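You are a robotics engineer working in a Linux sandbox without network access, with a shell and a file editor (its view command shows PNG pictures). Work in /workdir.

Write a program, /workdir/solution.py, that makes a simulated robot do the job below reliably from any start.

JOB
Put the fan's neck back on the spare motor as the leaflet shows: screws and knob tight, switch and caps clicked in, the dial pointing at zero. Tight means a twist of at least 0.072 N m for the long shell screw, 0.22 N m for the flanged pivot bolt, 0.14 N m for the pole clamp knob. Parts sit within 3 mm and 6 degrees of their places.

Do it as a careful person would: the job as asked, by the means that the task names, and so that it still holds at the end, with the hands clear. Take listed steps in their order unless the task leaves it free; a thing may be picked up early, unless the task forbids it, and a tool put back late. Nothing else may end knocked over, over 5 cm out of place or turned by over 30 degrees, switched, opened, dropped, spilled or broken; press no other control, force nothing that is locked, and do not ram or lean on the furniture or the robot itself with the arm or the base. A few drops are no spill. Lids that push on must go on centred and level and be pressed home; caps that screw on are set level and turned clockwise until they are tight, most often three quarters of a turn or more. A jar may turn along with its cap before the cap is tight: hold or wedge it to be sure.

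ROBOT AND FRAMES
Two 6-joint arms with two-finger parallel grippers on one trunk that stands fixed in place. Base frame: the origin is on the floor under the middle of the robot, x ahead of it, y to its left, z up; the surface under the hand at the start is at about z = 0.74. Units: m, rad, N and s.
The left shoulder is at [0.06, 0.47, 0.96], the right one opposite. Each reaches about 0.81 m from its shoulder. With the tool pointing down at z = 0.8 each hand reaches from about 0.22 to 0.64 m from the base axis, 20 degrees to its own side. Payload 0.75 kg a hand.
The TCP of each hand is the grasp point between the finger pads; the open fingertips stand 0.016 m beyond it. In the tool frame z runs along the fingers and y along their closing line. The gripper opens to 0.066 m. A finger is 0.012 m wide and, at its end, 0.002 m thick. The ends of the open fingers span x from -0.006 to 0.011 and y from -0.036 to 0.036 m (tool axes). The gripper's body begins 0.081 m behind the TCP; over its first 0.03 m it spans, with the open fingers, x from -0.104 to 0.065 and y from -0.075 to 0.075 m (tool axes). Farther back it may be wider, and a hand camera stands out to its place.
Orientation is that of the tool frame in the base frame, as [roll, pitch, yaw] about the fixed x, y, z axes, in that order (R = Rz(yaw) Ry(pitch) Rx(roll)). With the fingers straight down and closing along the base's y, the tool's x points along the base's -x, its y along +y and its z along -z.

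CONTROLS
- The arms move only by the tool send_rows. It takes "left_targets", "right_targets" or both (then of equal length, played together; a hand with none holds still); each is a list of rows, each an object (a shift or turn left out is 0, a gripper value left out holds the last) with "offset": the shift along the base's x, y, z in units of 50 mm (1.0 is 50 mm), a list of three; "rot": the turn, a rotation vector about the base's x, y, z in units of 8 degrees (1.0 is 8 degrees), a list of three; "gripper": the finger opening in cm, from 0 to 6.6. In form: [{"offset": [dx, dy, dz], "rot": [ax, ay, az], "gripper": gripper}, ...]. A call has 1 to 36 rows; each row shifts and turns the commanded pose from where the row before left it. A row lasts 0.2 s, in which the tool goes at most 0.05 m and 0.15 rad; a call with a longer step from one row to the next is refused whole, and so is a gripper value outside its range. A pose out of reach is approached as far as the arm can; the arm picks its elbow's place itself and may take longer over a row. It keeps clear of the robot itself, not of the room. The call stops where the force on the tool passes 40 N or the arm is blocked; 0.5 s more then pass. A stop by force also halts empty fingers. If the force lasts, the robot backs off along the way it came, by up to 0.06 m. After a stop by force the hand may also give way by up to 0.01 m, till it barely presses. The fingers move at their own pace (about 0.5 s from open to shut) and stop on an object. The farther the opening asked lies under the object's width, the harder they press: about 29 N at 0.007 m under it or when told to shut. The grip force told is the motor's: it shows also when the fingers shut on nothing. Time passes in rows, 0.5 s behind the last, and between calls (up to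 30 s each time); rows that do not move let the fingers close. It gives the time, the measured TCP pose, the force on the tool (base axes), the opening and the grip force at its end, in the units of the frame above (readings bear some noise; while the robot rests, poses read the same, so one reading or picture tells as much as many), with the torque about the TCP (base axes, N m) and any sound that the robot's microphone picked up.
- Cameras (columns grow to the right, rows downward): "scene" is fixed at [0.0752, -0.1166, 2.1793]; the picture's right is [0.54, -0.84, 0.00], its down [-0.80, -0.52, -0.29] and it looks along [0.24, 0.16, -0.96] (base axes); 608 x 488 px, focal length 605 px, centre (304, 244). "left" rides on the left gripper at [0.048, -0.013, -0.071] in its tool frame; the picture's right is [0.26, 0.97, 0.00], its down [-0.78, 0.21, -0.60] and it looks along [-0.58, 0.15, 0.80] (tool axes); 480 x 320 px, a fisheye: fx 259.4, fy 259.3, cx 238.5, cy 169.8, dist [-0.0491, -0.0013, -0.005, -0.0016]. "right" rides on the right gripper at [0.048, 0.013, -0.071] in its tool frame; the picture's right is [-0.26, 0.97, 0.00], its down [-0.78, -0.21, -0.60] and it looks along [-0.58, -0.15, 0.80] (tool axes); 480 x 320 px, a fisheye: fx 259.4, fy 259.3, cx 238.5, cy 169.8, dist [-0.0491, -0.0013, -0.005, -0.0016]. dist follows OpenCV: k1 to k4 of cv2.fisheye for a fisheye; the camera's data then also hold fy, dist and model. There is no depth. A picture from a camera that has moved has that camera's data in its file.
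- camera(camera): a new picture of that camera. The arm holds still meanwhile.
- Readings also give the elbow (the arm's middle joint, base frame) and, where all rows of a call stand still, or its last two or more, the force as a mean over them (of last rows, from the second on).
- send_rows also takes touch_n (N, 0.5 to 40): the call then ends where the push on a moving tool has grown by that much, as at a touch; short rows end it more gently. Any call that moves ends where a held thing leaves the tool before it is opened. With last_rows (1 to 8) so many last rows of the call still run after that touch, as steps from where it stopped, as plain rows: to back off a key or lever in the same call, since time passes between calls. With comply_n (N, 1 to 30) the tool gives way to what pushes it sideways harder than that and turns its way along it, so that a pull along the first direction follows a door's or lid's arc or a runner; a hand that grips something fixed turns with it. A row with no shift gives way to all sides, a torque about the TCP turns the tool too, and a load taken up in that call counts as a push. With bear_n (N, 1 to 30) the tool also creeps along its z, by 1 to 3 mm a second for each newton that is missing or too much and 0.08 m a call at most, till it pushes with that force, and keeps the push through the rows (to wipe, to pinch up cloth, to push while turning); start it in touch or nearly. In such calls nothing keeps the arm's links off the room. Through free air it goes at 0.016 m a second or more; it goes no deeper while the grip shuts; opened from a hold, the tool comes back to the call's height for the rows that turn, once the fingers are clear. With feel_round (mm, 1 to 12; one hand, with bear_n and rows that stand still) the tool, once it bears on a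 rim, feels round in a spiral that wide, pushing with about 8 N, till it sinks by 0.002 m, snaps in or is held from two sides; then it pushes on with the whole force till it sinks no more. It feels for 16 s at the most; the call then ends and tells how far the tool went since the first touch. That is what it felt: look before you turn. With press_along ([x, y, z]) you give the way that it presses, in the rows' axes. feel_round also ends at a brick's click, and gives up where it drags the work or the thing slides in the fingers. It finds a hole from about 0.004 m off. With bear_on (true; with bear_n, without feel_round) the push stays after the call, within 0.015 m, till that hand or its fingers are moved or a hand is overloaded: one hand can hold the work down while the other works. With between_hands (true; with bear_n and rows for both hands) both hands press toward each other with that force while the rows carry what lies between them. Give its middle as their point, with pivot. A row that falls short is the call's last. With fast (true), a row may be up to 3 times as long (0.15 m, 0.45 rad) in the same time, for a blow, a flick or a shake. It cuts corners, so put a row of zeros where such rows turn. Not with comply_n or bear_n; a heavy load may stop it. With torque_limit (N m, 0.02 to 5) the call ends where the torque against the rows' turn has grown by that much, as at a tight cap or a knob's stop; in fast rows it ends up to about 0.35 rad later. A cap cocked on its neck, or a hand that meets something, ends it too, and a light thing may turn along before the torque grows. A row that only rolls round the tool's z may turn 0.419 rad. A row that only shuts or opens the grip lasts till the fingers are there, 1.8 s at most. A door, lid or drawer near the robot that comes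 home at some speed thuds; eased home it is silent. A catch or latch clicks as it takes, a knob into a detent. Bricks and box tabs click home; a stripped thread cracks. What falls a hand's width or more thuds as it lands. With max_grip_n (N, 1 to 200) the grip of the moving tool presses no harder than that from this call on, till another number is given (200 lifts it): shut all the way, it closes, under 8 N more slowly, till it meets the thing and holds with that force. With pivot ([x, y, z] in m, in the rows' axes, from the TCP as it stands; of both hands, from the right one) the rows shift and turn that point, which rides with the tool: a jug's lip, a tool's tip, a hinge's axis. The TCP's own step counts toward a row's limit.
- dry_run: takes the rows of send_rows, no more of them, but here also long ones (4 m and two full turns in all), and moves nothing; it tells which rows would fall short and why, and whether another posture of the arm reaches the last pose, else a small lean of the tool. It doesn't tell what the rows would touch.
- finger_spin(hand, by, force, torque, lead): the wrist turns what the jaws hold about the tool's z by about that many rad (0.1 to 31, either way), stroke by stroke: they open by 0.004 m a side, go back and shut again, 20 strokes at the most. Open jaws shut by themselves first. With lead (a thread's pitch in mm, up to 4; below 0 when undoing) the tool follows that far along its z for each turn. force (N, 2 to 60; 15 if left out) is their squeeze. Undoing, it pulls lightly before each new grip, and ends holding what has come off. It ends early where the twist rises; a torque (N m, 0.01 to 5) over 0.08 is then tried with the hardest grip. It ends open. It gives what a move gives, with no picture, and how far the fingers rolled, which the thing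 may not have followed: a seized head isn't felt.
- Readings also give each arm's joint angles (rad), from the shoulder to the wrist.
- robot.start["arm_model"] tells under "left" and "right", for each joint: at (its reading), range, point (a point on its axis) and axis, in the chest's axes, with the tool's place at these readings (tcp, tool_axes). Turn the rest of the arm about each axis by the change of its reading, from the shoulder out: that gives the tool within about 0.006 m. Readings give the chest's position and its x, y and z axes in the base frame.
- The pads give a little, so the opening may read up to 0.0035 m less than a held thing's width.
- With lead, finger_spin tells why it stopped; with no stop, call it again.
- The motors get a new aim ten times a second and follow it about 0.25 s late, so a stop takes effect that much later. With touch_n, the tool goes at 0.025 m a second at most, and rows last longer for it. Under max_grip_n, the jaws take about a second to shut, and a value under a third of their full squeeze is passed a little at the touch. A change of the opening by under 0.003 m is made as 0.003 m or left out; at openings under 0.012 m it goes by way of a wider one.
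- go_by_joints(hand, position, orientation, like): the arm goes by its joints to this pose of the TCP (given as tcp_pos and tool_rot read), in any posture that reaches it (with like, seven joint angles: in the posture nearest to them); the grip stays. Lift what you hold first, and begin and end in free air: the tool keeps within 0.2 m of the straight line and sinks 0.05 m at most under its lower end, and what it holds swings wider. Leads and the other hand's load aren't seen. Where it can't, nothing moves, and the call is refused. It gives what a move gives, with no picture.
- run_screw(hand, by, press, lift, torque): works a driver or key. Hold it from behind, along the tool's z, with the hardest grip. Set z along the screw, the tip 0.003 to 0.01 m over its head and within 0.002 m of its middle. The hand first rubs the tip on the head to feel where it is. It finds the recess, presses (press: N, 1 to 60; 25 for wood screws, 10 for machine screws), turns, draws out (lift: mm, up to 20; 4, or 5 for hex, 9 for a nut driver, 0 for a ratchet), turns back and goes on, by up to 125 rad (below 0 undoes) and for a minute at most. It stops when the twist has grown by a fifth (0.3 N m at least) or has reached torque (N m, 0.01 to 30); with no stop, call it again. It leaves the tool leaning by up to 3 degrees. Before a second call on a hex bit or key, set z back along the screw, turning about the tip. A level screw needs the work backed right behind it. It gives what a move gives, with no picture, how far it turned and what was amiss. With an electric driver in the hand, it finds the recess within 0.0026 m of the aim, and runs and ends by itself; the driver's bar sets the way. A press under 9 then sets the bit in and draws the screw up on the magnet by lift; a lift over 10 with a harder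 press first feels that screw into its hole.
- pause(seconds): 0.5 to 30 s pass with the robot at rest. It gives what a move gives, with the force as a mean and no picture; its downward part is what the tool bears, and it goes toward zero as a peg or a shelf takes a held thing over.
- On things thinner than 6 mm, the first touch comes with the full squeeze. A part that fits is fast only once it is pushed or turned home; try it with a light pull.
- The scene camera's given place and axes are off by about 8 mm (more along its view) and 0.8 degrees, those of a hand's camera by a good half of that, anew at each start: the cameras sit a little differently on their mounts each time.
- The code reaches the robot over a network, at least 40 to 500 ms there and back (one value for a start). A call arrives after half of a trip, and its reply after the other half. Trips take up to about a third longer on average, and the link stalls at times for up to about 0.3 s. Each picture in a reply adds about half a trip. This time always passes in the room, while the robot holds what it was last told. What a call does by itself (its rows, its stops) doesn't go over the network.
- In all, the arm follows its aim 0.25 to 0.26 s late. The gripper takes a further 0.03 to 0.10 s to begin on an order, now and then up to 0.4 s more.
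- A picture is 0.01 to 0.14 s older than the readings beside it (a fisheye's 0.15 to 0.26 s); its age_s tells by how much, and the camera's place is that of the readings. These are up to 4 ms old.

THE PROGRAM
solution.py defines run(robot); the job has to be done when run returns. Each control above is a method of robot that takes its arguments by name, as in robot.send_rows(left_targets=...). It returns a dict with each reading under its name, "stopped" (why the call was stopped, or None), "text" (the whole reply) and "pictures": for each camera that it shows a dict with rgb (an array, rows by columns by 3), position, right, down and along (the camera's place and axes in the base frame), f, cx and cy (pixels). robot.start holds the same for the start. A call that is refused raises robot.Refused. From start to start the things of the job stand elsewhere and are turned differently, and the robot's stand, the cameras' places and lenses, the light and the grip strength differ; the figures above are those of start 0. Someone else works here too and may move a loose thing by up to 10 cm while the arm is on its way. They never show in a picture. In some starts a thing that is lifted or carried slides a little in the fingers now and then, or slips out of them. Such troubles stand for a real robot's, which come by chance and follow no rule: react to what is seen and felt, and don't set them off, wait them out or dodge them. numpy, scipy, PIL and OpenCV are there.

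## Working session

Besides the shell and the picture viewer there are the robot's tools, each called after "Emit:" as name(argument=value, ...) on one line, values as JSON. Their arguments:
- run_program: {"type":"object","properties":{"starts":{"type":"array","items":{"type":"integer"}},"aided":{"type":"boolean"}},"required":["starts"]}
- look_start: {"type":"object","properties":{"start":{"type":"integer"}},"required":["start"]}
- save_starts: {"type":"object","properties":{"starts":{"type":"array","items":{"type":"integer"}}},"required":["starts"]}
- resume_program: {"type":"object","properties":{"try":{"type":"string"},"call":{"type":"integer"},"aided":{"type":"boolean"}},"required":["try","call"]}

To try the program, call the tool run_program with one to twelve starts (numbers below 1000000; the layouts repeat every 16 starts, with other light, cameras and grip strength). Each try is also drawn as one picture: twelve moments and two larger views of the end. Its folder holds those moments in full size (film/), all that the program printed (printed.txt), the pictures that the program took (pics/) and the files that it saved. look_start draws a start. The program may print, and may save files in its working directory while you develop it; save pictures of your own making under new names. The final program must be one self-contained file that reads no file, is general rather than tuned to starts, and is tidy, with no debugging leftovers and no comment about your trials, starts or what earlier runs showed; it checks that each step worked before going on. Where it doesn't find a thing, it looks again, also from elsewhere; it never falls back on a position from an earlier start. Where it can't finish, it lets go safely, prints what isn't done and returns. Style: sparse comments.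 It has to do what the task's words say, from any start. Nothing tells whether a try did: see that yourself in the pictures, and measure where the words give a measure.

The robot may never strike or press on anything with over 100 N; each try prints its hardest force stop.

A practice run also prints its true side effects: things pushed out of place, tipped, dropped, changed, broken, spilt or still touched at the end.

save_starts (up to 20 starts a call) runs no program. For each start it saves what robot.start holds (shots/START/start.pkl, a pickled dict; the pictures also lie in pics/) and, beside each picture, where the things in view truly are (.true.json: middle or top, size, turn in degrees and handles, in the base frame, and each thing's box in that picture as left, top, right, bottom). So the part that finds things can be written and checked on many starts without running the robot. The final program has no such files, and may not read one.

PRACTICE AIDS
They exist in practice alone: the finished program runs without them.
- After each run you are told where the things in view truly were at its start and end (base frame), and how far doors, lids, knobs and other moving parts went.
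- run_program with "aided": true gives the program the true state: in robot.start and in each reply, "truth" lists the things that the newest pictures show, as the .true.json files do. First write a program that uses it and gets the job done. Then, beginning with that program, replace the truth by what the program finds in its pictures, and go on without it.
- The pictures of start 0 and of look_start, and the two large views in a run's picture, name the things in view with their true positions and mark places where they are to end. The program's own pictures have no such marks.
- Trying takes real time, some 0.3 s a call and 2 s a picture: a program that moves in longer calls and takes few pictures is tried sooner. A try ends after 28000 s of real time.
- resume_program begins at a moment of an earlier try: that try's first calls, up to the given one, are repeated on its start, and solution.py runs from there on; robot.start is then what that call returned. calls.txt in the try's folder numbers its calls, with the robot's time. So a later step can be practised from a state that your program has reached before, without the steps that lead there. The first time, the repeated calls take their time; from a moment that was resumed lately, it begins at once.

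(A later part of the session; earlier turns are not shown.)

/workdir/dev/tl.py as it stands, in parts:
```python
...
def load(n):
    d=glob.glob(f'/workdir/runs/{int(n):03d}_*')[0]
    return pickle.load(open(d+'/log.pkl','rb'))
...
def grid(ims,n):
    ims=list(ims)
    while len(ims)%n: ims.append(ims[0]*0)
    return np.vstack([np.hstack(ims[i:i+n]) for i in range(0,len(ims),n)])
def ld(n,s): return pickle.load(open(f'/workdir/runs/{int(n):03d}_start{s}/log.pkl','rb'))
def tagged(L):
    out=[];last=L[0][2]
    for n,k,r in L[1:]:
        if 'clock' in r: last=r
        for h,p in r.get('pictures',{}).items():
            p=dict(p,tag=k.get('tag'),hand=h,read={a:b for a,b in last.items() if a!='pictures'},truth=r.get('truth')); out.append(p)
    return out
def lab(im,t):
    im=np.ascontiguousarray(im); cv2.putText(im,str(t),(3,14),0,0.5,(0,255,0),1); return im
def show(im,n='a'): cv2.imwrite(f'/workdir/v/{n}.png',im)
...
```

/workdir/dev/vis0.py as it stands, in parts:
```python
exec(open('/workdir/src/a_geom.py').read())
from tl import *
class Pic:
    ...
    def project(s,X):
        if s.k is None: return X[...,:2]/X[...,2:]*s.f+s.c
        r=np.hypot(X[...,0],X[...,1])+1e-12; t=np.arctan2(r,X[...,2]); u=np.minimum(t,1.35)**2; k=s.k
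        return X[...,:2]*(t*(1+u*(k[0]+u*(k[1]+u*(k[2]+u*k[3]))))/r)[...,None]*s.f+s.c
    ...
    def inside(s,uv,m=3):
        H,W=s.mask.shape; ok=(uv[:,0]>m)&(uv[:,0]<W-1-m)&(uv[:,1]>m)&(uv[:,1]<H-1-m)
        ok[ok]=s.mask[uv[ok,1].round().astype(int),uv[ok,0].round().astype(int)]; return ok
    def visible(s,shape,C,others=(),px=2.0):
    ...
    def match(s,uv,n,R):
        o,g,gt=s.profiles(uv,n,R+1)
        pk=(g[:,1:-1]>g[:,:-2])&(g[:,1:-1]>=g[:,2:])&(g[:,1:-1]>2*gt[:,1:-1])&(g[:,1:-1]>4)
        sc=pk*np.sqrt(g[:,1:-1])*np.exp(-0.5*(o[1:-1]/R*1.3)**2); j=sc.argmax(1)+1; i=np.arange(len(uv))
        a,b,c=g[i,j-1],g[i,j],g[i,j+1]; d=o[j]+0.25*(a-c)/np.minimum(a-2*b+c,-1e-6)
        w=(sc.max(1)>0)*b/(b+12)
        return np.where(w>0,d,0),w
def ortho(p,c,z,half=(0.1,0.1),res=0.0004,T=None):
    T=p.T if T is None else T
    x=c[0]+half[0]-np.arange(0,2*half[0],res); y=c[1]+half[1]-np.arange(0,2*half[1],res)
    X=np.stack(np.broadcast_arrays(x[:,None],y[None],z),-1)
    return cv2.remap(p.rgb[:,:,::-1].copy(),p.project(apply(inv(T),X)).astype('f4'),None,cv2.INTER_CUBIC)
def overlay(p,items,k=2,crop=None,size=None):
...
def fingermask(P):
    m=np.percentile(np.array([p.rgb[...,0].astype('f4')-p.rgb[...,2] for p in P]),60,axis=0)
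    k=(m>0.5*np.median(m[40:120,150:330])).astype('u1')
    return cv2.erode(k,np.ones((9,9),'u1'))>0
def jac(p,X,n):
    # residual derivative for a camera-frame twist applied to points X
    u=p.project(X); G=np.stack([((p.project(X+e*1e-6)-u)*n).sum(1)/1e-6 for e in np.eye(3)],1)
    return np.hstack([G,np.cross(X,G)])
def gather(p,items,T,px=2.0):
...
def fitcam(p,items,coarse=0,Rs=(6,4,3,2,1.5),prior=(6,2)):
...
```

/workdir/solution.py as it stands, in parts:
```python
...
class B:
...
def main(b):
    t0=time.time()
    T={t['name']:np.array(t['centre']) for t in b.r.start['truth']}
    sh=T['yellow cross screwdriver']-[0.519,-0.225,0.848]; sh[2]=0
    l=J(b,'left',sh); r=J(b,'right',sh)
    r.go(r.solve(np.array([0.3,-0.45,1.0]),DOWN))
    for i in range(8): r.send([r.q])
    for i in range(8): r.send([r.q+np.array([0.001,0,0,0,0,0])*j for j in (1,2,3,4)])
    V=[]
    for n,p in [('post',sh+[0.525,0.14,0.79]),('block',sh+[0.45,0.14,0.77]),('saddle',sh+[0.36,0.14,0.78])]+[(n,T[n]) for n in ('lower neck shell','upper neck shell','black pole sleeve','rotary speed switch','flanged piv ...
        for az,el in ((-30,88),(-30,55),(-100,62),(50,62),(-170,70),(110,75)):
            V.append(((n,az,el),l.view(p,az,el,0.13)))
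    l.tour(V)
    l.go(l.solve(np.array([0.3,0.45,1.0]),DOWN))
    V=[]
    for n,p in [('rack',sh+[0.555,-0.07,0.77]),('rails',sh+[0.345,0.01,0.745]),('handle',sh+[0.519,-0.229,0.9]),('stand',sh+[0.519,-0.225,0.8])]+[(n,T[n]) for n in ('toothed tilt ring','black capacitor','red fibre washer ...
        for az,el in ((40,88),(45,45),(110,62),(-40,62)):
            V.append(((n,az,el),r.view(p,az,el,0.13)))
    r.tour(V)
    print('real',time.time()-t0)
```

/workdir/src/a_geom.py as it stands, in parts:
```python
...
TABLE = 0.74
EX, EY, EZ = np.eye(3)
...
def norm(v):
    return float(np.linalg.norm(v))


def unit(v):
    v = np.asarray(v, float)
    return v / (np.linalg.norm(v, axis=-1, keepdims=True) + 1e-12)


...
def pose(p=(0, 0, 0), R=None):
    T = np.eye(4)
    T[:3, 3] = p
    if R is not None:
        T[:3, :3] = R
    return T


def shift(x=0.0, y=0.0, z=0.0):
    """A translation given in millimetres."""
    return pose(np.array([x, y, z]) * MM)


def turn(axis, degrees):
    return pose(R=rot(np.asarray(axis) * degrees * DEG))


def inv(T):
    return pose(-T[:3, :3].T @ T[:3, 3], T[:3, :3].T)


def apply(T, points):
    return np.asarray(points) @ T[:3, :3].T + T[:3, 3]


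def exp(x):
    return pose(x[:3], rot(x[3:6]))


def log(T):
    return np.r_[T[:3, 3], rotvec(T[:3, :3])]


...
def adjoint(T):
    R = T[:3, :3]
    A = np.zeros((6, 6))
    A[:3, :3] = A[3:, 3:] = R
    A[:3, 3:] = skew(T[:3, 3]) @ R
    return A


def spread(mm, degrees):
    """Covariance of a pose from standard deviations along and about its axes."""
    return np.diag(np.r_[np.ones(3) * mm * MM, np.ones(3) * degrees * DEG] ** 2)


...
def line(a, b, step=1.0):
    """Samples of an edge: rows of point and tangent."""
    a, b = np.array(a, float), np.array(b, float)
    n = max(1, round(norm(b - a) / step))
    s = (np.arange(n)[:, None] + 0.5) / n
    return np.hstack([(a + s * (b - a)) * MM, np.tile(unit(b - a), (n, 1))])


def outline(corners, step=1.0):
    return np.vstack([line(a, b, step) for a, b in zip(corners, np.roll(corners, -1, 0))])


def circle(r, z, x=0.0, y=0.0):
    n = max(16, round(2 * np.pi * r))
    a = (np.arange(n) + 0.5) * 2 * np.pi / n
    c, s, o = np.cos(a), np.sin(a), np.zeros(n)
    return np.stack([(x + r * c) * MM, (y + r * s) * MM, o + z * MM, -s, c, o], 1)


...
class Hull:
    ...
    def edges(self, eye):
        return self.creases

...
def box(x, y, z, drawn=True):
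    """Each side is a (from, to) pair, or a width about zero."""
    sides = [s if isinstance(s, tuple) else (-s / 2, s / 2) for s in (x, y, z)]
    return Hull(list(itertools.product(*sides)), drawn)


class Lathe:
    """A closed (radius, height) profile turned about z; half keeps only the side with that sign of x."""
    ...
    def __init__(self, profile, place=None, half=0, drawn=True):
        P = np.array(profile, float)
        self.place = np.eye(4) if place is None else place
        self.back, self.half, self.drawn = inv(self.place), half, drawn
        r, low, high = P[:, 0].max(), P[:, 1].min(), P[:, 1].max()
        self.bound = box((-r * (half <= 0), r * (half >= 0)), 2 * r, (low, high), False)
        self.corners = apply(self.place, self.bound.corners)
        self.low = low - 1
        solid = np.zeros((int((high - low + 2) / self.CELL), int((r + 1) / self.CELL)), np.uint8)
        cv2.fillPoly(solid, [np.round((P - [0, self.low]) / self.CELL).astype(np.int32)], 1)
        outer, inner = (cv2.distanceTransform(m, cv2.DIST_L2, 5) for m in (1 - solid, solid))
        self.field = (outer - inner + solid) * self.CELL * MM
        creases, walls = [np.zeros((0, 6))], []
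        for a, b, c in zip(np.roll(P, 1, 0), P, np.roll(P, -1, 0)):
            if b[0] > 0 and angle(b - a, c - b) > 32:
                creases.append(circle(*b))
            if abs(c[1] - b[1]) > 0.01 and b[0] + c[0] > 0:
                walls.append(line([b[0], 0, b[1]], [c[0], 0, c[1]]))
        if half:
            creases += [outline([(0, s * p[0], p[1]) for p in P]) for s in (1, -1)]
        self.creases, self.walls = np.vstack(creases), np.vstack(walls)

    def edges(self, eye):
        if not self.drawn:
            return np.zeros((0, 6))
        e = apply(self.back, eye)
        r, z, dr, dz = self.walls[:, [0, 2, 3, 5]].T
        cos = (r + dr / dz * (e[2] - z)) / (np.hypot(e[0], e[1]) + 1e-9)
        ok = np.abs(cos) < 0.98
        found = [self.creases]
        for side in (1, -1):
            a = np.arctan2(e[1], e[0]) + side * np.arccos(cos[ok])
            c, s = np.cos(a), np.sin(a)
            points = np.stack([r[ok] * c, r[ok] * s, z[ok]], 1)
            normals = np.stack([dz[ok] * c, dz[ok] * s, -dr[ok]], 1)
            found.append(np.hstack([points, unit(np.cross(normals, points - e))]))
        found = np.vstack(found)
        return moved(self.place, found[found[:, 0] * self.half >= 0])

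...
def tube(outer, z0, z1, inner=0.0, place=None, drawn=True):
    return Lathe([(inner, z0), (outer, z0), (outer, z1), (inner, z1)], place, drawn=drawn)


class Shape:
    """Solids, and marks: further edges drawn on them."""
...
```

View /workdir/v/a.png

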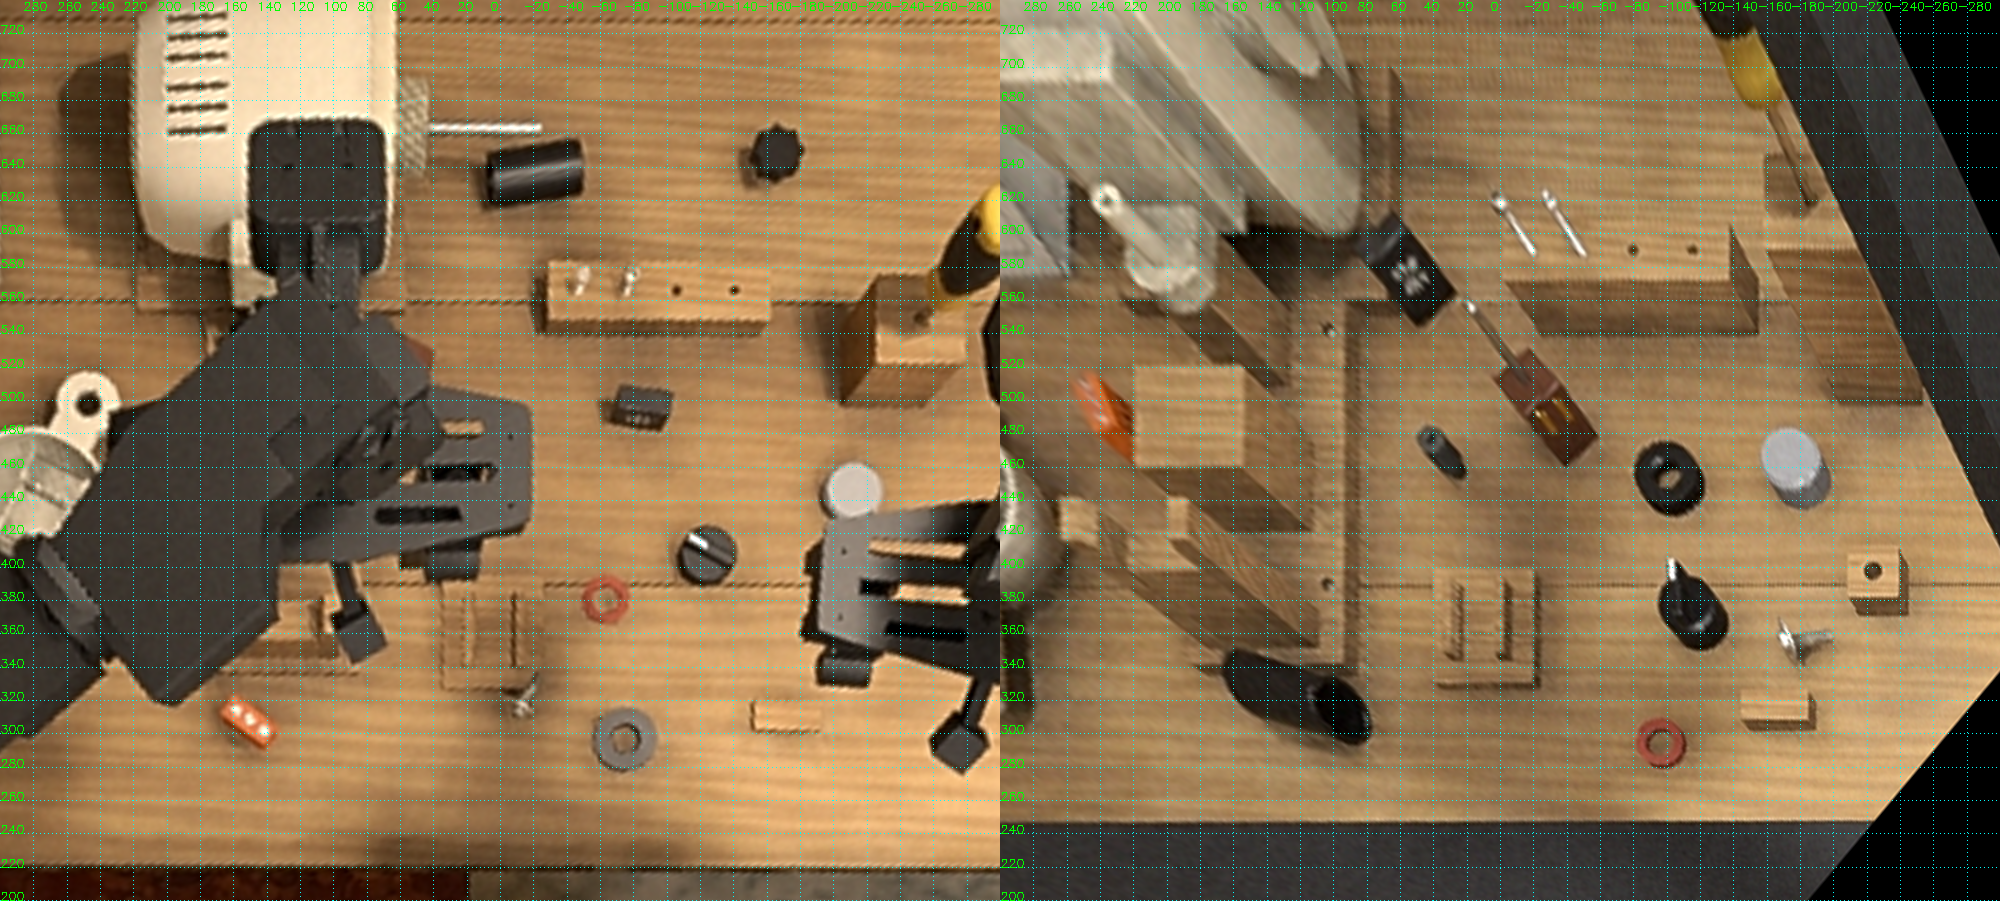

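```bash
cd /workdir
cat > src/b_shapes.py <<'EOF'


# ---------------------------------------------------------------- what the things look like

def lying(z):
    """Lays a lathe's axis along x at height z; its own x then points down."""
    return shift(z=z) @ turn(EY, 90)


def bench_shape():
    plate, seat, lug_top, post_top, cheek, gap = ~6.0, ~52.0, ~53.0, ~74.0, ~67.0, ~19.5
    saddle, side, lug, under = (~-169.5, ~-147.0), ~33.0, ~18.0, ~43.0
    step, mount = ~37.0, ~30.0
    solids = [
        box((~-180.0, step), ~100.0, (0, plate)),
        box((step, ~175.0), (~-78.0, ~83.0), (0, plate)),
        box((~-100.0, ~-45.0), ~60.0, (plate, ~40.0)),
        box(saddle, 2 * gap, (plate, seat), False),
        box(saddle, (gap, side), (plate, cheek)),
        box(saddle, (-side, -gap), (plate, cheek)),
        box((~-14.0, ~14.0), ~28.0, (plate, under)),
        tube(lug, under, lug_top),
        box((~10.0, mount), ~28.0, (under, lug_top), False),
        tube(~7.0, lug_top, post_top, ~3.0),
        box((mount, ~50.0), (~-28.0, ~28.0), (~35.0, ~95.0)),
        Lathe([(0, -82), (40, -82), (58, -60), (64, 0), (68, 72), (0, 72)], shift(108, 0, 66) @ turn(EX, 90), drawn=False),
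        tube(22, 60, 90, place=shift(108, 0, 66) @ turn(EX, 90), drawn=False),
        tube(4, 60, 155, place=shift(108, 0, 66) @ turn(EX, 90), drawn=False),
    ]
    head, apart = ~3.5, ~38.0
    marks = [circle(head, plate + 0.3, x, y) for x in (~-132.0, ~19.0) for y in (-apart, apart)]
    marks += [line((x, -gap, seat), (x, gap, seat)) for x in saddle]
    return Shape(solids, marks)


def stands_shape():
    rack_top, block_top, tray, rail, rails, seat_top = ~25.0, ~69.0, ~6.0, ~10.0, (~-177.0, ~-133.0), ~16.0
    solids = [
        box((~24.0, ~56.0), (~-290.0, ~-160.0), (0, rack_top)),
        box((~-18.0, ~28.0), (~-388.0, ~-338.0), (0, block_top)),
        box((~-188.0, ~-122.0), (~-158.0, ~-100.0), (0, tray)),
        box(rails, (~-145.0, ~-139.0), (tray, rail)),
        box(rails, (~-118.0, ~-112.0), (tray, rail)),
        box((~-145.0, ~-117.0), (~-379.0, ~-350.0), (0, seat_top)),
        box((~-214.0, ~-200.0), (~-323.0, ~-283.0), (0, ~10.0)),
    ]
    row = ~40.0
    marks = [circle(~3.3, rack_top, row, ~-235.0), circle(~3.3, rack_top, row, ~-269.0),
             circle(~4.0, block_top, ~6.0, ~-362.0), circle(~5.0, seat_top, ~-132.0, ~-365.0)]
    return Shape(solids, marks)


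def table_shape():
    seams = [line((x, -700, 0), (x, 560, 0), 2) for x in (~-295.0, ~-125.0, ~45.0)]
    return Shape([box((-295, 385), (-700, 560), (-30, 0), False)], seams)


def lower_shape():
    rim, floor, outer, inner, top, eye, lobe = ~30.0, ~3.0, 48.0, ~45.0, ~34.0, ~71.0, ~17.0
    end, pipe, bore, post, under, fence = ~-108.0, ~19.0, ~16.3, ~33.0, ~23.0, ~9.0
    bowl = Lathe([(0, 0), (~38.0, 0), (~45.0, 12), (outer, 24), (outer, rim), (inner, rim), (~42.0, 13), (~36.0, floor), (0, floor)])
    lip, lip_end = ~13.0, ~-105.0
    trough = Lathe([(lip, end), (pipe, end), (pipe, -46), (bore, -46), (bore, lip_end), (lip, lip_end)], lying(rim), 1)
    thick, thin, hole, shoulder, post_top = ~5.0, ~4.0, ~2.2, ~24.0, ~28.0
    posts = [Lathe([(hole, floor), (thick, floor), (thick, shoulder), (thin, shoulder), (thin, post_top), (hole, post_top)],
                   shift(y=y)) for y in (-post, post)]
    web = ~12.0
    solids = [bowl, trough, tube(lobe, under, top, ~8.0, shift(eye)), box((46, eye - 12), 2 * web, (under, top), False)]
    marks = [line((47, y, top), (eye - 13, y, top)) for y in (-web, web)]
    wall = ~1.5
    for x0, x1, y in ((~-32.0, ~-17.0, ~16.5), (~-14.0, ~14.0, ~14.0), (~17.0, ~32.0, ~16.5)):
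        for w in (0, wall):
            marks.append(outline([(x0 - w, -y - w, fence), (x1 + w, -y - w, fence), (x1 + w, y + w, fence), (x0 - w, y + w, fence)]))
    return Shape(solids + posts, marks)


def upper_shape():
    top, hole, end, pipe, post = ~36.0, ~3.8, ~-108.0, ~19.0, ~33.0
    dome = Lathe([(45, 0), (48, 0), (~47.0, 9), (~43.0, 18), (~36.0, 26), (26, ~32.0), (14, ~35.3), (hole, top), (hole, top - 3),
                  (24, 29), (40, 17)])
    trough = Lathe([(13, end), (pipe, end), (pipe, -42), (16, -42), (16, end + 3), (13, end + 3)], lying(0), -1)
    boss, bore, boss_top = ~6.5, ~3.0, ~31.0
    solids = [tube(boss, 22, boss_top, bore, shift(y=y)) for y in (-post, post)]
    solids += [tube(~8.5, 22, ~35.0, ~5.5, shift(~33.0)), tube(~7.5, 17, ~30.0, ~3.5, shift(~-80.0))]
    return Shape([dome, trough] + solids)


def switch_shape():
    side, height = ~27.0, ~26.0
    return Shape([box(side, side, (0, height)), tube(~3.0, height, ~62.0)])


def dial_shape():
    deck = ~14.0
    return Shape([tube(~17.0, 0, deck), box(~33.0, ~7.0, (deck, ~22.5))])


def bush_shape():
    neck, hole = ~7.0, ~2.8
    return Shape([tube(~5.3, 0, neck, hole), tube(~7.7, neck, ~18.0, hole)])


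def bolt_shape():
    under, over = ~22.0, ~24.0
    return Shape([tube(~3.0, 0, under), tube(~10.5, under, over), tube(~5.5, over, ~29.5)])


def knob_shape():
    under, neck = ~17.0, ~12.0
    return Shape([tube(~3.0, 0, neck), tube(~7.0, neck, under), tube(~15.0, under, ~27.0)])


def screw_shape():
    under = ~40.0
    return Shape([tube(~2.2, 0, under), tube(~4.4, under, ~44.0)])


def ring_shape():
    return Shape([tube(~18.2, 0, ~8.0, ~8.0)])


def washer_shape():
    return Shape([tube(~13.5, 0, ~4.0, ~8.0)])


def cap_shape():
    return Shape([tube(~17.5, 0, ~13.5)])


def capacitor_shape():
    return Shape([box(~32.0, ~14.0, (0, ~30.0))])


def terminal_shape():
    return Shape([box(~32.0, ~14.0, (0, ~23.0))])


def sleeve_shape():
    half = ~26.5
    return Shape([tube(~16.0, -half, half, ~13.0)])
EOF
cd dev; cat > ba.py <<'EOF'
from vis0 import *
import re,time
from scipy.spatial import cKDTree
np.set_printoptions(linewidth=200,suppress=True,precision=2)
SRC='/workdir/src/b_shapes.py'
class Models:
    def __init__(s):
        s.txt=open(SRC).read(); s.ms=list(re.finditer(r'~(-?\d+\.?\d*)',s.txt)); s.x=np.array([float(m[1]) for m in s.ms]); s.x0=s.x.copy()
        s.owner=[re.findall(r'def (\w+)_shape',s.txt[:m.start()])[-1] for m in s.ms]
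        c=itertools.count(); s.g=dict(globals()); s.g['PP']=s.x; exec(re.sub(r'~(-?\d+\.?\d*)',lambda m:f'PP[{next(c)}]',s.txt),s.g)
        s.names=re.findall(r'def (\w+)_shape',s.txt); s.build()
    def build(s): s.S={n:s.g[n+'_shape']() for n in s.names}
    def perturbed(s,free):
        out={n:[] for n in s.names}
        for i,n in enumerate(s.owner):
            if n in free:
                s.x[i]+=0.003; sh=s.g[n+'_shape'](); s.x[i]-=0.003
                for so in sh.solids: so.field=None
                out[n].append((i,sh))
        return out
    def save(s,sd=None):
        c=itertools.count(); open(SRC,'w').write(re.sub(r'~(-?\d+\.?\d*)',lambda m:'~%.1f'%s.x[next(c)],s.txt))
    def report(s,sd,free):
        for n in s.names:
            if n in free: print(n,' '.join('%.1f%s'%(s.x[i],'?' if sd[i]>0.3 else '')+('(%+.1f)'%(s.x[i]-s.x0[i]) if abs(s.x[i]-s.x0[i])>0.7 else '') for i,o in enumerate(s.owner) if o==n))
NAMES={'toothed tilt ring':'ring','red fibre washer':'washer','grey pivot cap':'cap','black capacitor':'capacitor','orange terminal block':'terminal','black pole sleeve':'sleeve','rotary speed switch':'switch','pointer dial':'dial','lower neck shell':'lower','upper neck shell':'upper','rubber cord bush':'bush','flanged pivot bolt':'bolt','pole clamp knob':'knob','long shell screw':'screw'}
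def benchof(T): 
    c=T['yellow cross screwdriver']['centre']; return pose([0.515+round((c[0]-0.519)*20)/20,0.135+round((c[1]+0.225)*20)/20,TABLE])
def world(T,S):
    W={}; B=benchof(T)
    for n in ('bench','stands','table'): W[n]=B
    for n,t in T.items():
        if n not in NAMES: continue
        k=NAMES[n]; R=turn(EZ,t['yaw'])@turn(EY,t['tilt'])
        if k in('lower','upper'): R=R@turn(EZ,90)
        if k=='sleeve': R=turn(EZ,t['yaw'])@turn(EX,90)
        if k=='screw' or (k in('bolt','switch','knob') and t['tilt'] not in(0,180)): continue
        W[k]=pose(t['centre'])@R@pose(-S[k].middle)
        if t['tilt']==0 and k!='sleeve' and t['foot_top_z'][0]==0.74: W[k][2,3]=TABLE
    W['screw']=B@shift(40,-177,4); W['screw_2']=B@shift(40,-205,4)
    return W
class Set:
    def __init__(s,run,st,M):
        L=ld(run,st); s.key=(run,st); s.start=L[0][2]; s.P=[Pic(p) for p in tagged(L) if p['hand']!='scene']; s.T={t['name']:t for t in L[0][2]['truth']}; s.W=world(s.T,M.S)
        for h in ('left','right'):
            Q=[p for p in s.P if p.d['hand']==h]
            if Q:
                m=fingermask(Q)
                for p in Q: p.mask=m
        for p in s.P: p.q=0;p.H=np.eye(6)
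        try:
            W,Ts=pickle.load(open('/workdir/dev/state_%d_%d.pkl'%s.key,'rb')); s.W.update(W)
            for p,t in zip(s.P,Ts): p.T,p.q,p.H=t
        except FileNotFoundError: pass
    def items(s,M): return [(M.S[n.split('_')[0]],W) for n,W in s.W.items()]
    def save(s): pickle.dump((s.W,[(p.T,p.q,p.H) for p in s.P]),open('/workdir/dev/state_%d_%d.pkl'%s.key,'wb'))
    def view(s,M,i,**k): p=s.P[i]; return lab(overlay(p,[(a,inv(p.T)@W) for a,W in s.items(M)],**k),(s.key[1],i,round(float(p.q),2)))
def seam(p,uv,n,R):
    o=np.arange(-R-2,R+2.01,0.5); g=np.log(cv2.remap(p.im,(uv[:,None]+o[:,None]*n[:,None]).astype('f4'),None,cv2.INTER_CUBIC).mean(-1).clip(1)+5)
    v=np.minimum(g[:,:-8],g[:,8:])-g[:,4:-4]; j=v.argmax(1)+4; i=np.arange(len(g)); j=j+np.stack([g[i,j-1],g[i,j],g[i,j+1]]).argmin(0)-1
    a,b,c=g[i,j-1],g[i,j],g[i,j+1]
    return o[j]+np.clip(0.25*(a-c)/np.maximum(a-2*b+c,1e-6),-.5,.5),(v.max(1)>0.1)*0.7
def step(M,sets,R,free=(),minq=0.2,moveobj=True):
    npar=len(M.x); idx={}; N=npar
    for s in sets:
        for n in s.W:
            if n not in('bench','stands','table') and moveobj: idx[s.key,n]=N; N+=6
    H=np.zeros((N,N)); b=np.zeros(N); per=M.perturbed(free); back=[]
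    H[range(npar),range(npar)]+=1/1.5**2
    for (k,n),i in idx.items(): H[i:i+6,i:i+6]+=np.linalg.inv(spread([2,2,0.001],[0.001,0.001,2]) if n not in getattr(step,'loose',()) else spread(2,3))
    for s in sets:
        names=list(s.W); items=s.items(M)
        for p in s.P:
            if p.q<minq: continue
            G=gather(p,items,p.T); Js=[];rs=[];ws=[];Jc=[]
            for i,E,X,uv,n in G:
                nm=names[i]; d,w=p.match(uv,n,R)
                if nm=='table':
                    d2,w2=seam(p,uv,n,R); k=E[:,0]>-0.28; d[k]=d2[k]; w[k]=w2[k]
                J=jac(p,X,n); A=np.zeros((len(X),N)); C=inv(p.T)@s.W[nm]
                if (s.key,nm) in idx: j=idx[s.key,nm]; A[:,j:j+6]=J@adjoint(inv(p.T)@pose(s.W[nm][:3,3]))
                eye=inv(C)[:3,3]; pl=per[nm.split('_')[0]]
                if pl:
                    E0=items[i][0].edges(eye); ids=cKDTree(E0*[1,1,1,.001,.001,.001]).query(E*[1,1,1,.001,.001,.001])[1]
                for j,sh in pl:
                    E1=sh.edges(eye)
                    D=E1[ids,:3]-E[:,:3] if len(E1)==len(E0) else np.ones((len(E),3))
                    if np.abs(D).max()>3e-5: D=E1[cKDTree(E1[:,:3]).query(E[:,:3])[1],:3]-E[:,:3]; D-=E[:,3:]*(D*E[:,3:]).sum(1,keepdims=True)
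                    D[np.abs(D).max(1)>3e-5]=0
                    A[:,j]=(J[:,:3]*(D@C[:3,:3].T)).sum(1)/0.003
                Js.append(A);Jc.append(J);rs.append(d);ws.append(w)
            if not Js: continue
            A=np.vstack(Js);J=np.vstack(Jc);r=np.concatenate(rs);w=np.concatenate(ws); p.q=(w*(np.abs(r)<0.8)).mean(); w=w/(1+(r/(0.35*R))**2)*0.5
            Hc=J.T@(J*w[:,None])+np.linalg.inv(spread(3,1)); p.H=Hc; Hac=A.T@(J*w[:,None]); bc=J.T@(w*r); Hi=np.linalg.inv(Hc)
            H+=A.T@(A*w[:,None])-Hac@Hi@Hac.T; b+=A.T@(w*r)-Hac@Hi@bc; back.append((p,Hi,bc,Hac))
    Hinv=np.linalg.inv(H); dx=Hinv@b; M.x+=dx[:npar]; M.build()
    for s in sets:
        for n in s.W:
            if (s.key,n) in idx: j=idx[s.key,n]; c=pose(s.W[n][:3,3]); s.W[n]=c@exp(dx[j:j+6])@inv(c)@s.W[n]
    for p,Hi,bc,Hac in back: p.T=p.T@inv(exp(Hi@(bc-Hac.T@dx)))
    print('R',R,'n',len(back),'q',np.mean([p.q for p,*_ in back]).round(3))
    return np.sqrt(np.diag(Hinv))[:npar]
EOF
cat > a5.py <<'EOF'
from ba import *
M=Models(); t0=time.time()
s=Set(5,int(sys.argv[1]),M)
for p in s.P:
    p.T=p.told.copy(); n,p.q,p.H=fitcam(p,s.items(M),4.5,(8,6,4,3,2))
print([(i,round(float(p.q),2)) for i,p in enumerate(s.P)],time.time()-t0); s.save()
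if sys.argv[1]=='0': show(grid([s.view(M,i) for i in (9,19,16,54)],2))
EOF
export OMP_NUM_THREADS=1 OPENBLAS_NUM_THREADS=1; python3 a5.py 0 & (python3 a5.py 11; python3 a5.py 7); wait
```

```text
[(0, 0.27), (1, 0.22), (2, 0.26), (3, 0.29), (4, 0.28), (5, 0.32), (6, 0.32), (7, 0.36), (8, 0.41), (9, 0.36), (10, 0.26), (11, 0.24), (12, 0.24), (13, 0.3), (14, 0.32), (15, 0.18), (16, 0.38), (17, 0.26), (18, 0.35), (19, 0.39), (20, 0.45), (21, 0.27), (22, 0.37), (23, 0.49), (24, 0.46), (25, 0.32), (26, 0.41), (27, 0.36), (28, 0.27), (29, 0.36), (30, 0.4), (31, 0.39), (32, 0.38), (33, 0.39), (34, 0.38), (35, 0.3), (36, 0.27), (37, 0.28), (38, 0.43), (39, 0.41), (40, 0.36), (41, 0.4)] 22.267707109451294
[(0, 0.41), (1, 0.24), (2, 0.32), (3, 0.32), (4, 0.3), (5, 0.27), (6, 0.25), (7, 0.29), (8, 0.31), (9, 0.33), (10, 0.33), (11, 0.27), (12, 0.38), (13, 0.23), (14, 0.3), (15, 0.27), (16, 0.27), (17, 0.35), (18, 0.38), (19, 0.31), (20, 0.29), (21, 0.37), (22, 0.31), (23, 0.3), (24, 0.3), (25, 0.34), (26, 0.34), (27, 0.35), (28, 0.3), (29, 0.26), (30, 0.24), (31, 0.32), (32, 0.31), (33, 0.27), (34, 0.31), (35, 0.34), (36, 0.39), (37, 0.35), (38, 0.3), (39, 0.3), (40, 0.25), (41, 0.24), (42, 0.31), (43, 0.37), (44, 0.29), (45, 0.36), (46, 0.39), (47, 0.3), (48, 0.38), (49, 0.34), (50, 0.39), (51, 0.4), (52, 0.3), (53, 0.29), (54, 0.28), (55, 0.27), (56, 0.4), (57, 0.34), (58, 0.38), (59, 0.33), (60, 0.33)] 33.99709939956665
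[(0, 0.25), (1, 0.28), (2, 0.26), (3, 0.3), (4, 0.35), (5, 0.3), (6, 0.25), (7, 0.33), (8, 0.31), (9, 0.29), (10, 0.33), (11, 0.2), (12, 0.32), (13, 0.27), (14, 0.28), (15, 0.3), (16, 0.38), (17, 0.22), (18, 0.31), (19, 0.2), (20, 0.42), (21, 0.41), (22, 0.26), (23, 0.25), (24, 0.35), (25, 0.33), (26, 0.38), (27, 0.41), (28, 0.34), (29, 0.34), (30, 0.31), (31, 0.21), (32, 0.37), (33, 0.38), (34, 0.24), (35, 0.34), (36, 0.35), (37, 0.36), (38, 0.38), (39, 0.32), (40, 0.19), (41, 0.19), (42, 0.21), (43, 0.26), (44, 0.14), (45, 0.34), (46, 0.36), (47, 0.34), (48, 0.33), (49, 0.32), (50, 0.39), (51, 0.35), (52, 0.36), (53, 0.37)] 29.39787530899048
```

View /workdir/v/a.png

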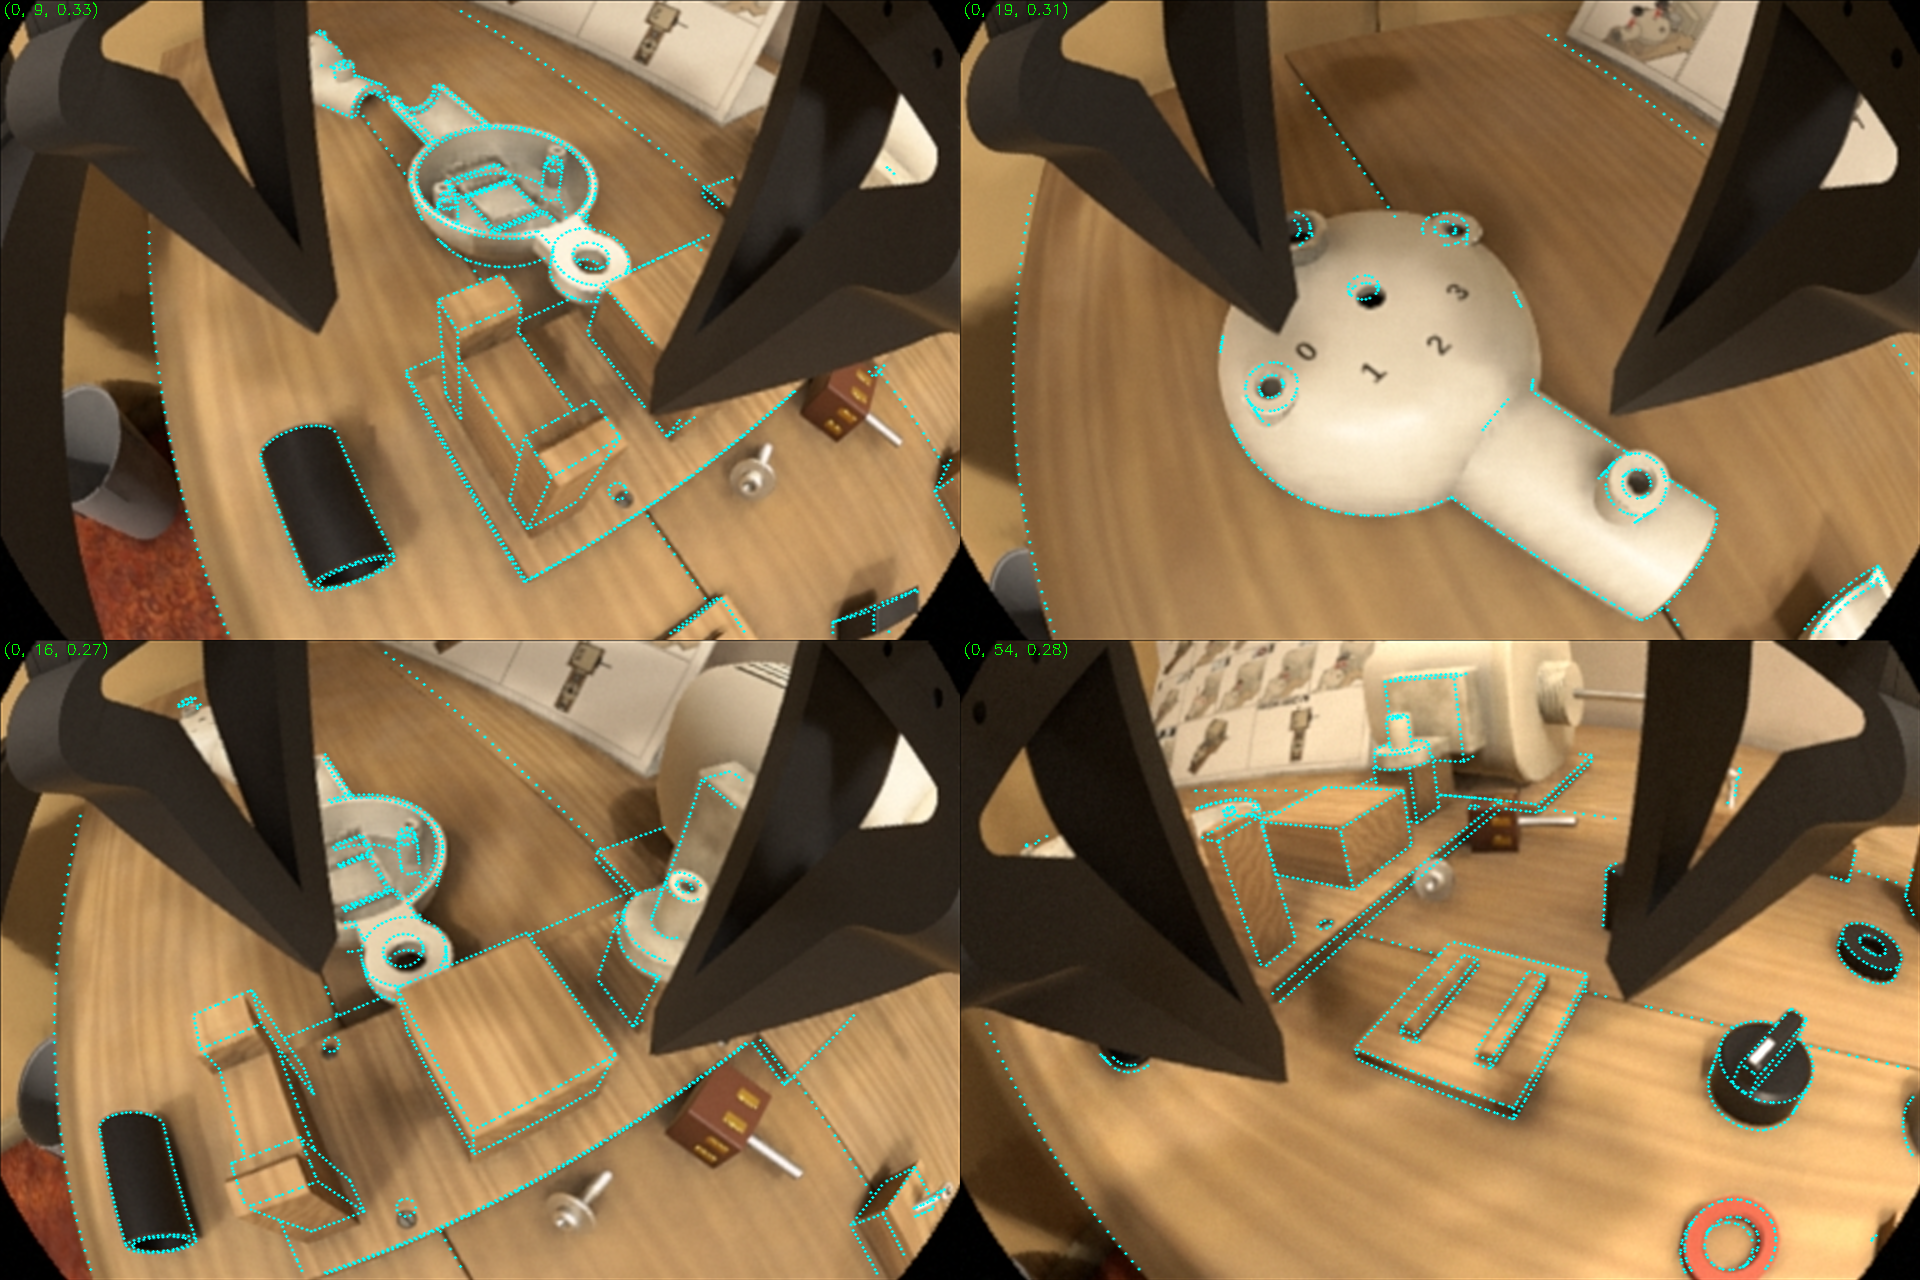

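```bash
cd /workdir/dev; python3 - <<'EOF'
import re
f='/workdir/src/a_geom.py'; t=open(f).read()
t=t.replace("""        creases, walls = [np.zeros((0, 6))], []
""","""        creases, bends, walls = [np.zeros((0, 6))], [np.zeros((0, 10))], []
""").replace("""                creases.append(circle(*b))
""","""                creases.append(circle(*b))
            elif b[0] > 0:
                ring = circle(*b)
                bends.append(np.hstack([ring, np.tile(np.r_[b - a, c - b], (len(ring), 1))]))
""").replace("self.creases, self.walls = np.vstack(creases), np.vstack(walls)","self.creases, self.bends, self.walls = np.vstack(creases), np.vstack(bends), np.vstack(walls)").replace("""        found = [self.creases]
""","""        B = self.bends
        out, up = ((e[:2] - B[:, :2]) * unit(B[:, :2])).sum(1), e[2] - B[:, 2]
        found = [self.creases, B[(B[:, 7] * out - B[:, 6] * up) * (B[:, 9] * out - B[:, 8] * up) < 0, :6]]
""")
open(f,'w').write(t)
f='/workdir/src/b_shapes.py'; t=open(f).read()
t=t.replace("~2.2, ~24.0, ~28.0","~2.2, ~30.0, ~34.0").replace("post = ~36.0, ~3.8, ~-108.0, ~19.0, ~33.0","post = ~33.0, ~3.8, ~-108.0, ~19.0, ~34.0").replace("(26, ~32.0), (14, ~35.3)","(26, ~30.5), (14, ~32.6)").replace("(24, 29), (40, 17)","(24, 27), (39, 17)").replace("~34.0, ~71.0","~32.0, ~71.0").replace("~16.3, ~33.0, ~23.0","~16.3, ~34.0, ~22.0")
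open(f,'w').write(t)
t=open('ba.py').read()
t=t.replace("""    Hinv=np.linalg.inv(H)""","""    for s in sets:
        ks=[(idx[s.key,NAMES[n]],(np.array(t['centre'])-apply(s.W[NAMES[n]],M.S[NAMES[n]].middle))[:2]) for n,t in s.T.items() if n in NAMES and (s.key,NAMES[n]) in idx and NAMES[n] not in('screw','bolt','sleeve','switch')]
        if len(ks)<2: continue
        C=(np.eye(len(ks))-1/len(ks))/0.0002**2
        for a in (0,1):
            ii=np.array([k[0]+a for k in ks]); e=np.array([k[1][a] for k in ks]); H[np.ix_(ii,ii)]+=C; b[ii]+=C@np.clip(e-np.median(e),-0.002,0.002)
        s.err=np.array([k[1] for k in ks])*1000
    Hinv=np.linalg.inv(H)""")
t+='''
def yawsearch(s,M):
    for n,t in s.T.items():
        k=NAMES.get(n)
        if k in('bolt','switch','knob') and k not in s.W:
            best=(-1,0)
            P=sorted(s.P,key=lambda p:norm(p.T[:3,3]-t['centre'])+9*(not p.inside(p.project(apply(inv(p.T),[t['centre']])),20)[0]))[:4]
            for y in range(0,360,4):
                W=pose(t['centre'])@turn(EZ,y)@turn(EY,t['tilt'])@pose(-M.S[k].middle); sc=0
                for p in P:
                    E,uv,nn,_=p.visible(M.S[k],inv(p.T)@W)
                    if len(E): sc+=p.match(uv,nn,2)[1].sum()
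                if sc>best[0]: best=(sc,W)
            s.W[k]=best[1]
step.loose=('bolt','switch','sleeve','screw','screw_2','knob')
'''
open('ba.py','w').write(t)
EOF
cat > a6.py <<'EOF'
from ba import *
M=Models(); t0=time.time()
sets=[Set(5,k,M) for k in (0,11,7)]
for s in sets: yawsearch(s,M)
for R in (6,5,4,4,3,3,2.5,2): sd=step(M,sets,R,M.names,0.22)
M.report(sd,M.names); M.save()
for s in sets: s.save(); print(s.err.T); print([(i,round(float(p.q),2)) for i,p in enumerate(s.P) if p.q<0.33])
print(time.time()-t0)
s=sets[0]; show(grid([s.view(M,i,k=3,size=(960,640),crop=(240,140)) for i in (8,19,16,1)],2))
EOF
export OMP_NUM_THREADS=1 OPENBLAS_NUM_THREADS=1; python3 a6.py
```

```text
R 6 n 149 q 0.287
R 5 n 133 q 0.387
R 4 n 133 q 0.424
R 4 n 133 q 0.442
R 3 n 133 q 0.457
R 3 n 133 q 0.466
R 2.5 n 133 q 0.473
R 2 n 133 q 0.48
bench 8.9(+2.9) 55.7(+3.7) 57.4(+4.4) 78.9(+4.9) 71.1(+4.1) 19.0 -168.0(+1.5) -146.4 33.3 19.1(+1.1) 47.9(+4.9) 39.7(+2.7) 26.3(-3.7) -175.9(+4.1) 93.8(-6.2) 179.2?(+4.2) -72.9(+5.1) 86.6(+3.6) -100.1 -44.6 59.5 44.9(+4.9) -13.8 15.6?(+1.6) 30.8(+2.8) 10.0? 28.0? 7.3 3.3 51.9(+1.9) -33.6(-5.6) 28.6 47.0(+12.0) 101.7(+6.7) 3.2 38.2 -130.1(+1.9) 20.7(+1.7)
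stands 25.8(+0.8) 69.8(+0.8) 5.3(-0.7) 7.1(-2.9) -172.8(+4.2) -128.1(+4.9) 11.9(-4.1) 27.7(+3.7) 61.8(+5.8) -286.1(+3.9) -156.3(+3.7) -14.2(+3.8) 35.1(+7.1) -384.4(+3.6) -334.8(+3.2) -184.3(+3.7) -116.7(+5.3) -156.0(+2.0) -96.3(+3.7) -142.0(+3.0) -137.1(+1.9) -114.2(+3.8) -109.7(+2.3) -140.4(+4.6) -110.3(+6.7) -376.3(+2.7) -346.2(+3.8) -209.3(+4.7) -191.7(+8.3) -321.2(+1.8) -281.6(+1.4) 8.4(-1.6) 44.8(+4.8) 2.8 -231.2(+3.8) 2.8 -265.2?(+3.8) 3.7 10.6(+4.6) -359.6(+2.4) 5.2 -125.3(+6.7) -361.3(+3.7)
table -289.6(+5.4) -121.1(+3.9) 47.7(+2.7)
lower 31.0(+1.0) 5.1(+2.1) 45.1 30.2(-1.8) 71.2 17.8(+0.8) -106.4(+1.6) 19.4 16.2 34.7(+0.7) 21.3 10.9(+1.9) 34.1(-3.9) 43.4(-1.6) 42.2 38.2(+2.2) 13.4 -106.3(-1.3) 4.9 4.3 2.2 34.3(+4.3) 34.6 12.9(+0.9) 7.9 1.1 -34.0(-2.0) -16.9 16.9 -14.7 14.9(+0.9) 14.3 17.0 34.2(+2.2) 16.8
upper 31.3(-1.7) 3.7 -106.3(+1.7) 19.5 34.7(+0.7) 47.8(+0.8) 44.4(+1.4) 39.3(+3.3) 31.1? 31.2?(-1.4) 7.2 2.8 30.2(-0.8) 6.9(-1.6) 37.0(+2.0) 6.8(+1.3) 30.5(-2.5) 7.3 31.3(+1.3) 3.0 -79.3
switch 27.3 27.5(+1.5) 1.3(-1.7) 60.6(-1.4)
dial 12.2(-1.8) 16.8 31.9(-1.1) 4.2(-2.8) 22.6
bush 6.1(-0.9) 2.8 4.8 7.9 17.4
bolt 24.1(+2.1) 24.1 2.2(-0.8) 10.5 2.9(-2.6) 29.2
knob 15.9?(-1.1) 10.6?(-1.4) 2.5 4.7(-2.3) 15.2 24.9?(-2.1)
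screw 42.3?(+2.3) 1.4(-0.8) 3.6(-0.8) 43.0?(-1.0)
ring 18.6 7.4 8.7
washer 13.9 3.6 8.3
cap 17.4 11.7(-1.8)
capacitor 31.4 13.4 29.3(-0.7)
terminal 31.5 13.6 23.4
sleeve 26.4 15.6 15.6(+2.6)
[[-4.17 -4.03 -4.14 -4.37 -4.33 -3.66 -4.39 -3.92 -4.22 -4.31]
 [-3.71 -2.24 -3.7  -3.03 -1.6  -2.95 -2.82 -3.28 -3.24 -3.14]]
[(1, 0.19), (6, 0.22), (13, 0.22), (29, 0.21)]
[[-4.31 -3.67 -4.39 -4.23 -4.71 -4.54 -4.41 -4.41 -4.32 -4.24]
 [-3.87 -3.66 -4.06 -3.6  -3.59 -3.63 -3.67 -3.48 -3.77 -3.79]]
[(0, 0.21), (1, 0.19), (2, 0.22), (4, 0.22), (10, 0.2), (11, 0.22), (12, 0.21), (15, 0.18), (17, 0.21), (28, 0.18)]
[[-4.05 -3.54 -4.16 -4.51 -3.57 -4.09 -4.33 -4.68 -4.14 -4.17]
 [-3.86 -2.97 -3.54 -3.69 -2.64 -2.95 -3.11 -3.54 -3.49 -3.33]]
[(0, 0.21), (11, 0.2), (17, 0.2), (19, 0.2), (31, 0.21), (34, 0.22), (40, 0.19), (41, 0.19), (42, 0.21), (44, 0.14)]
155.6973910331726
```

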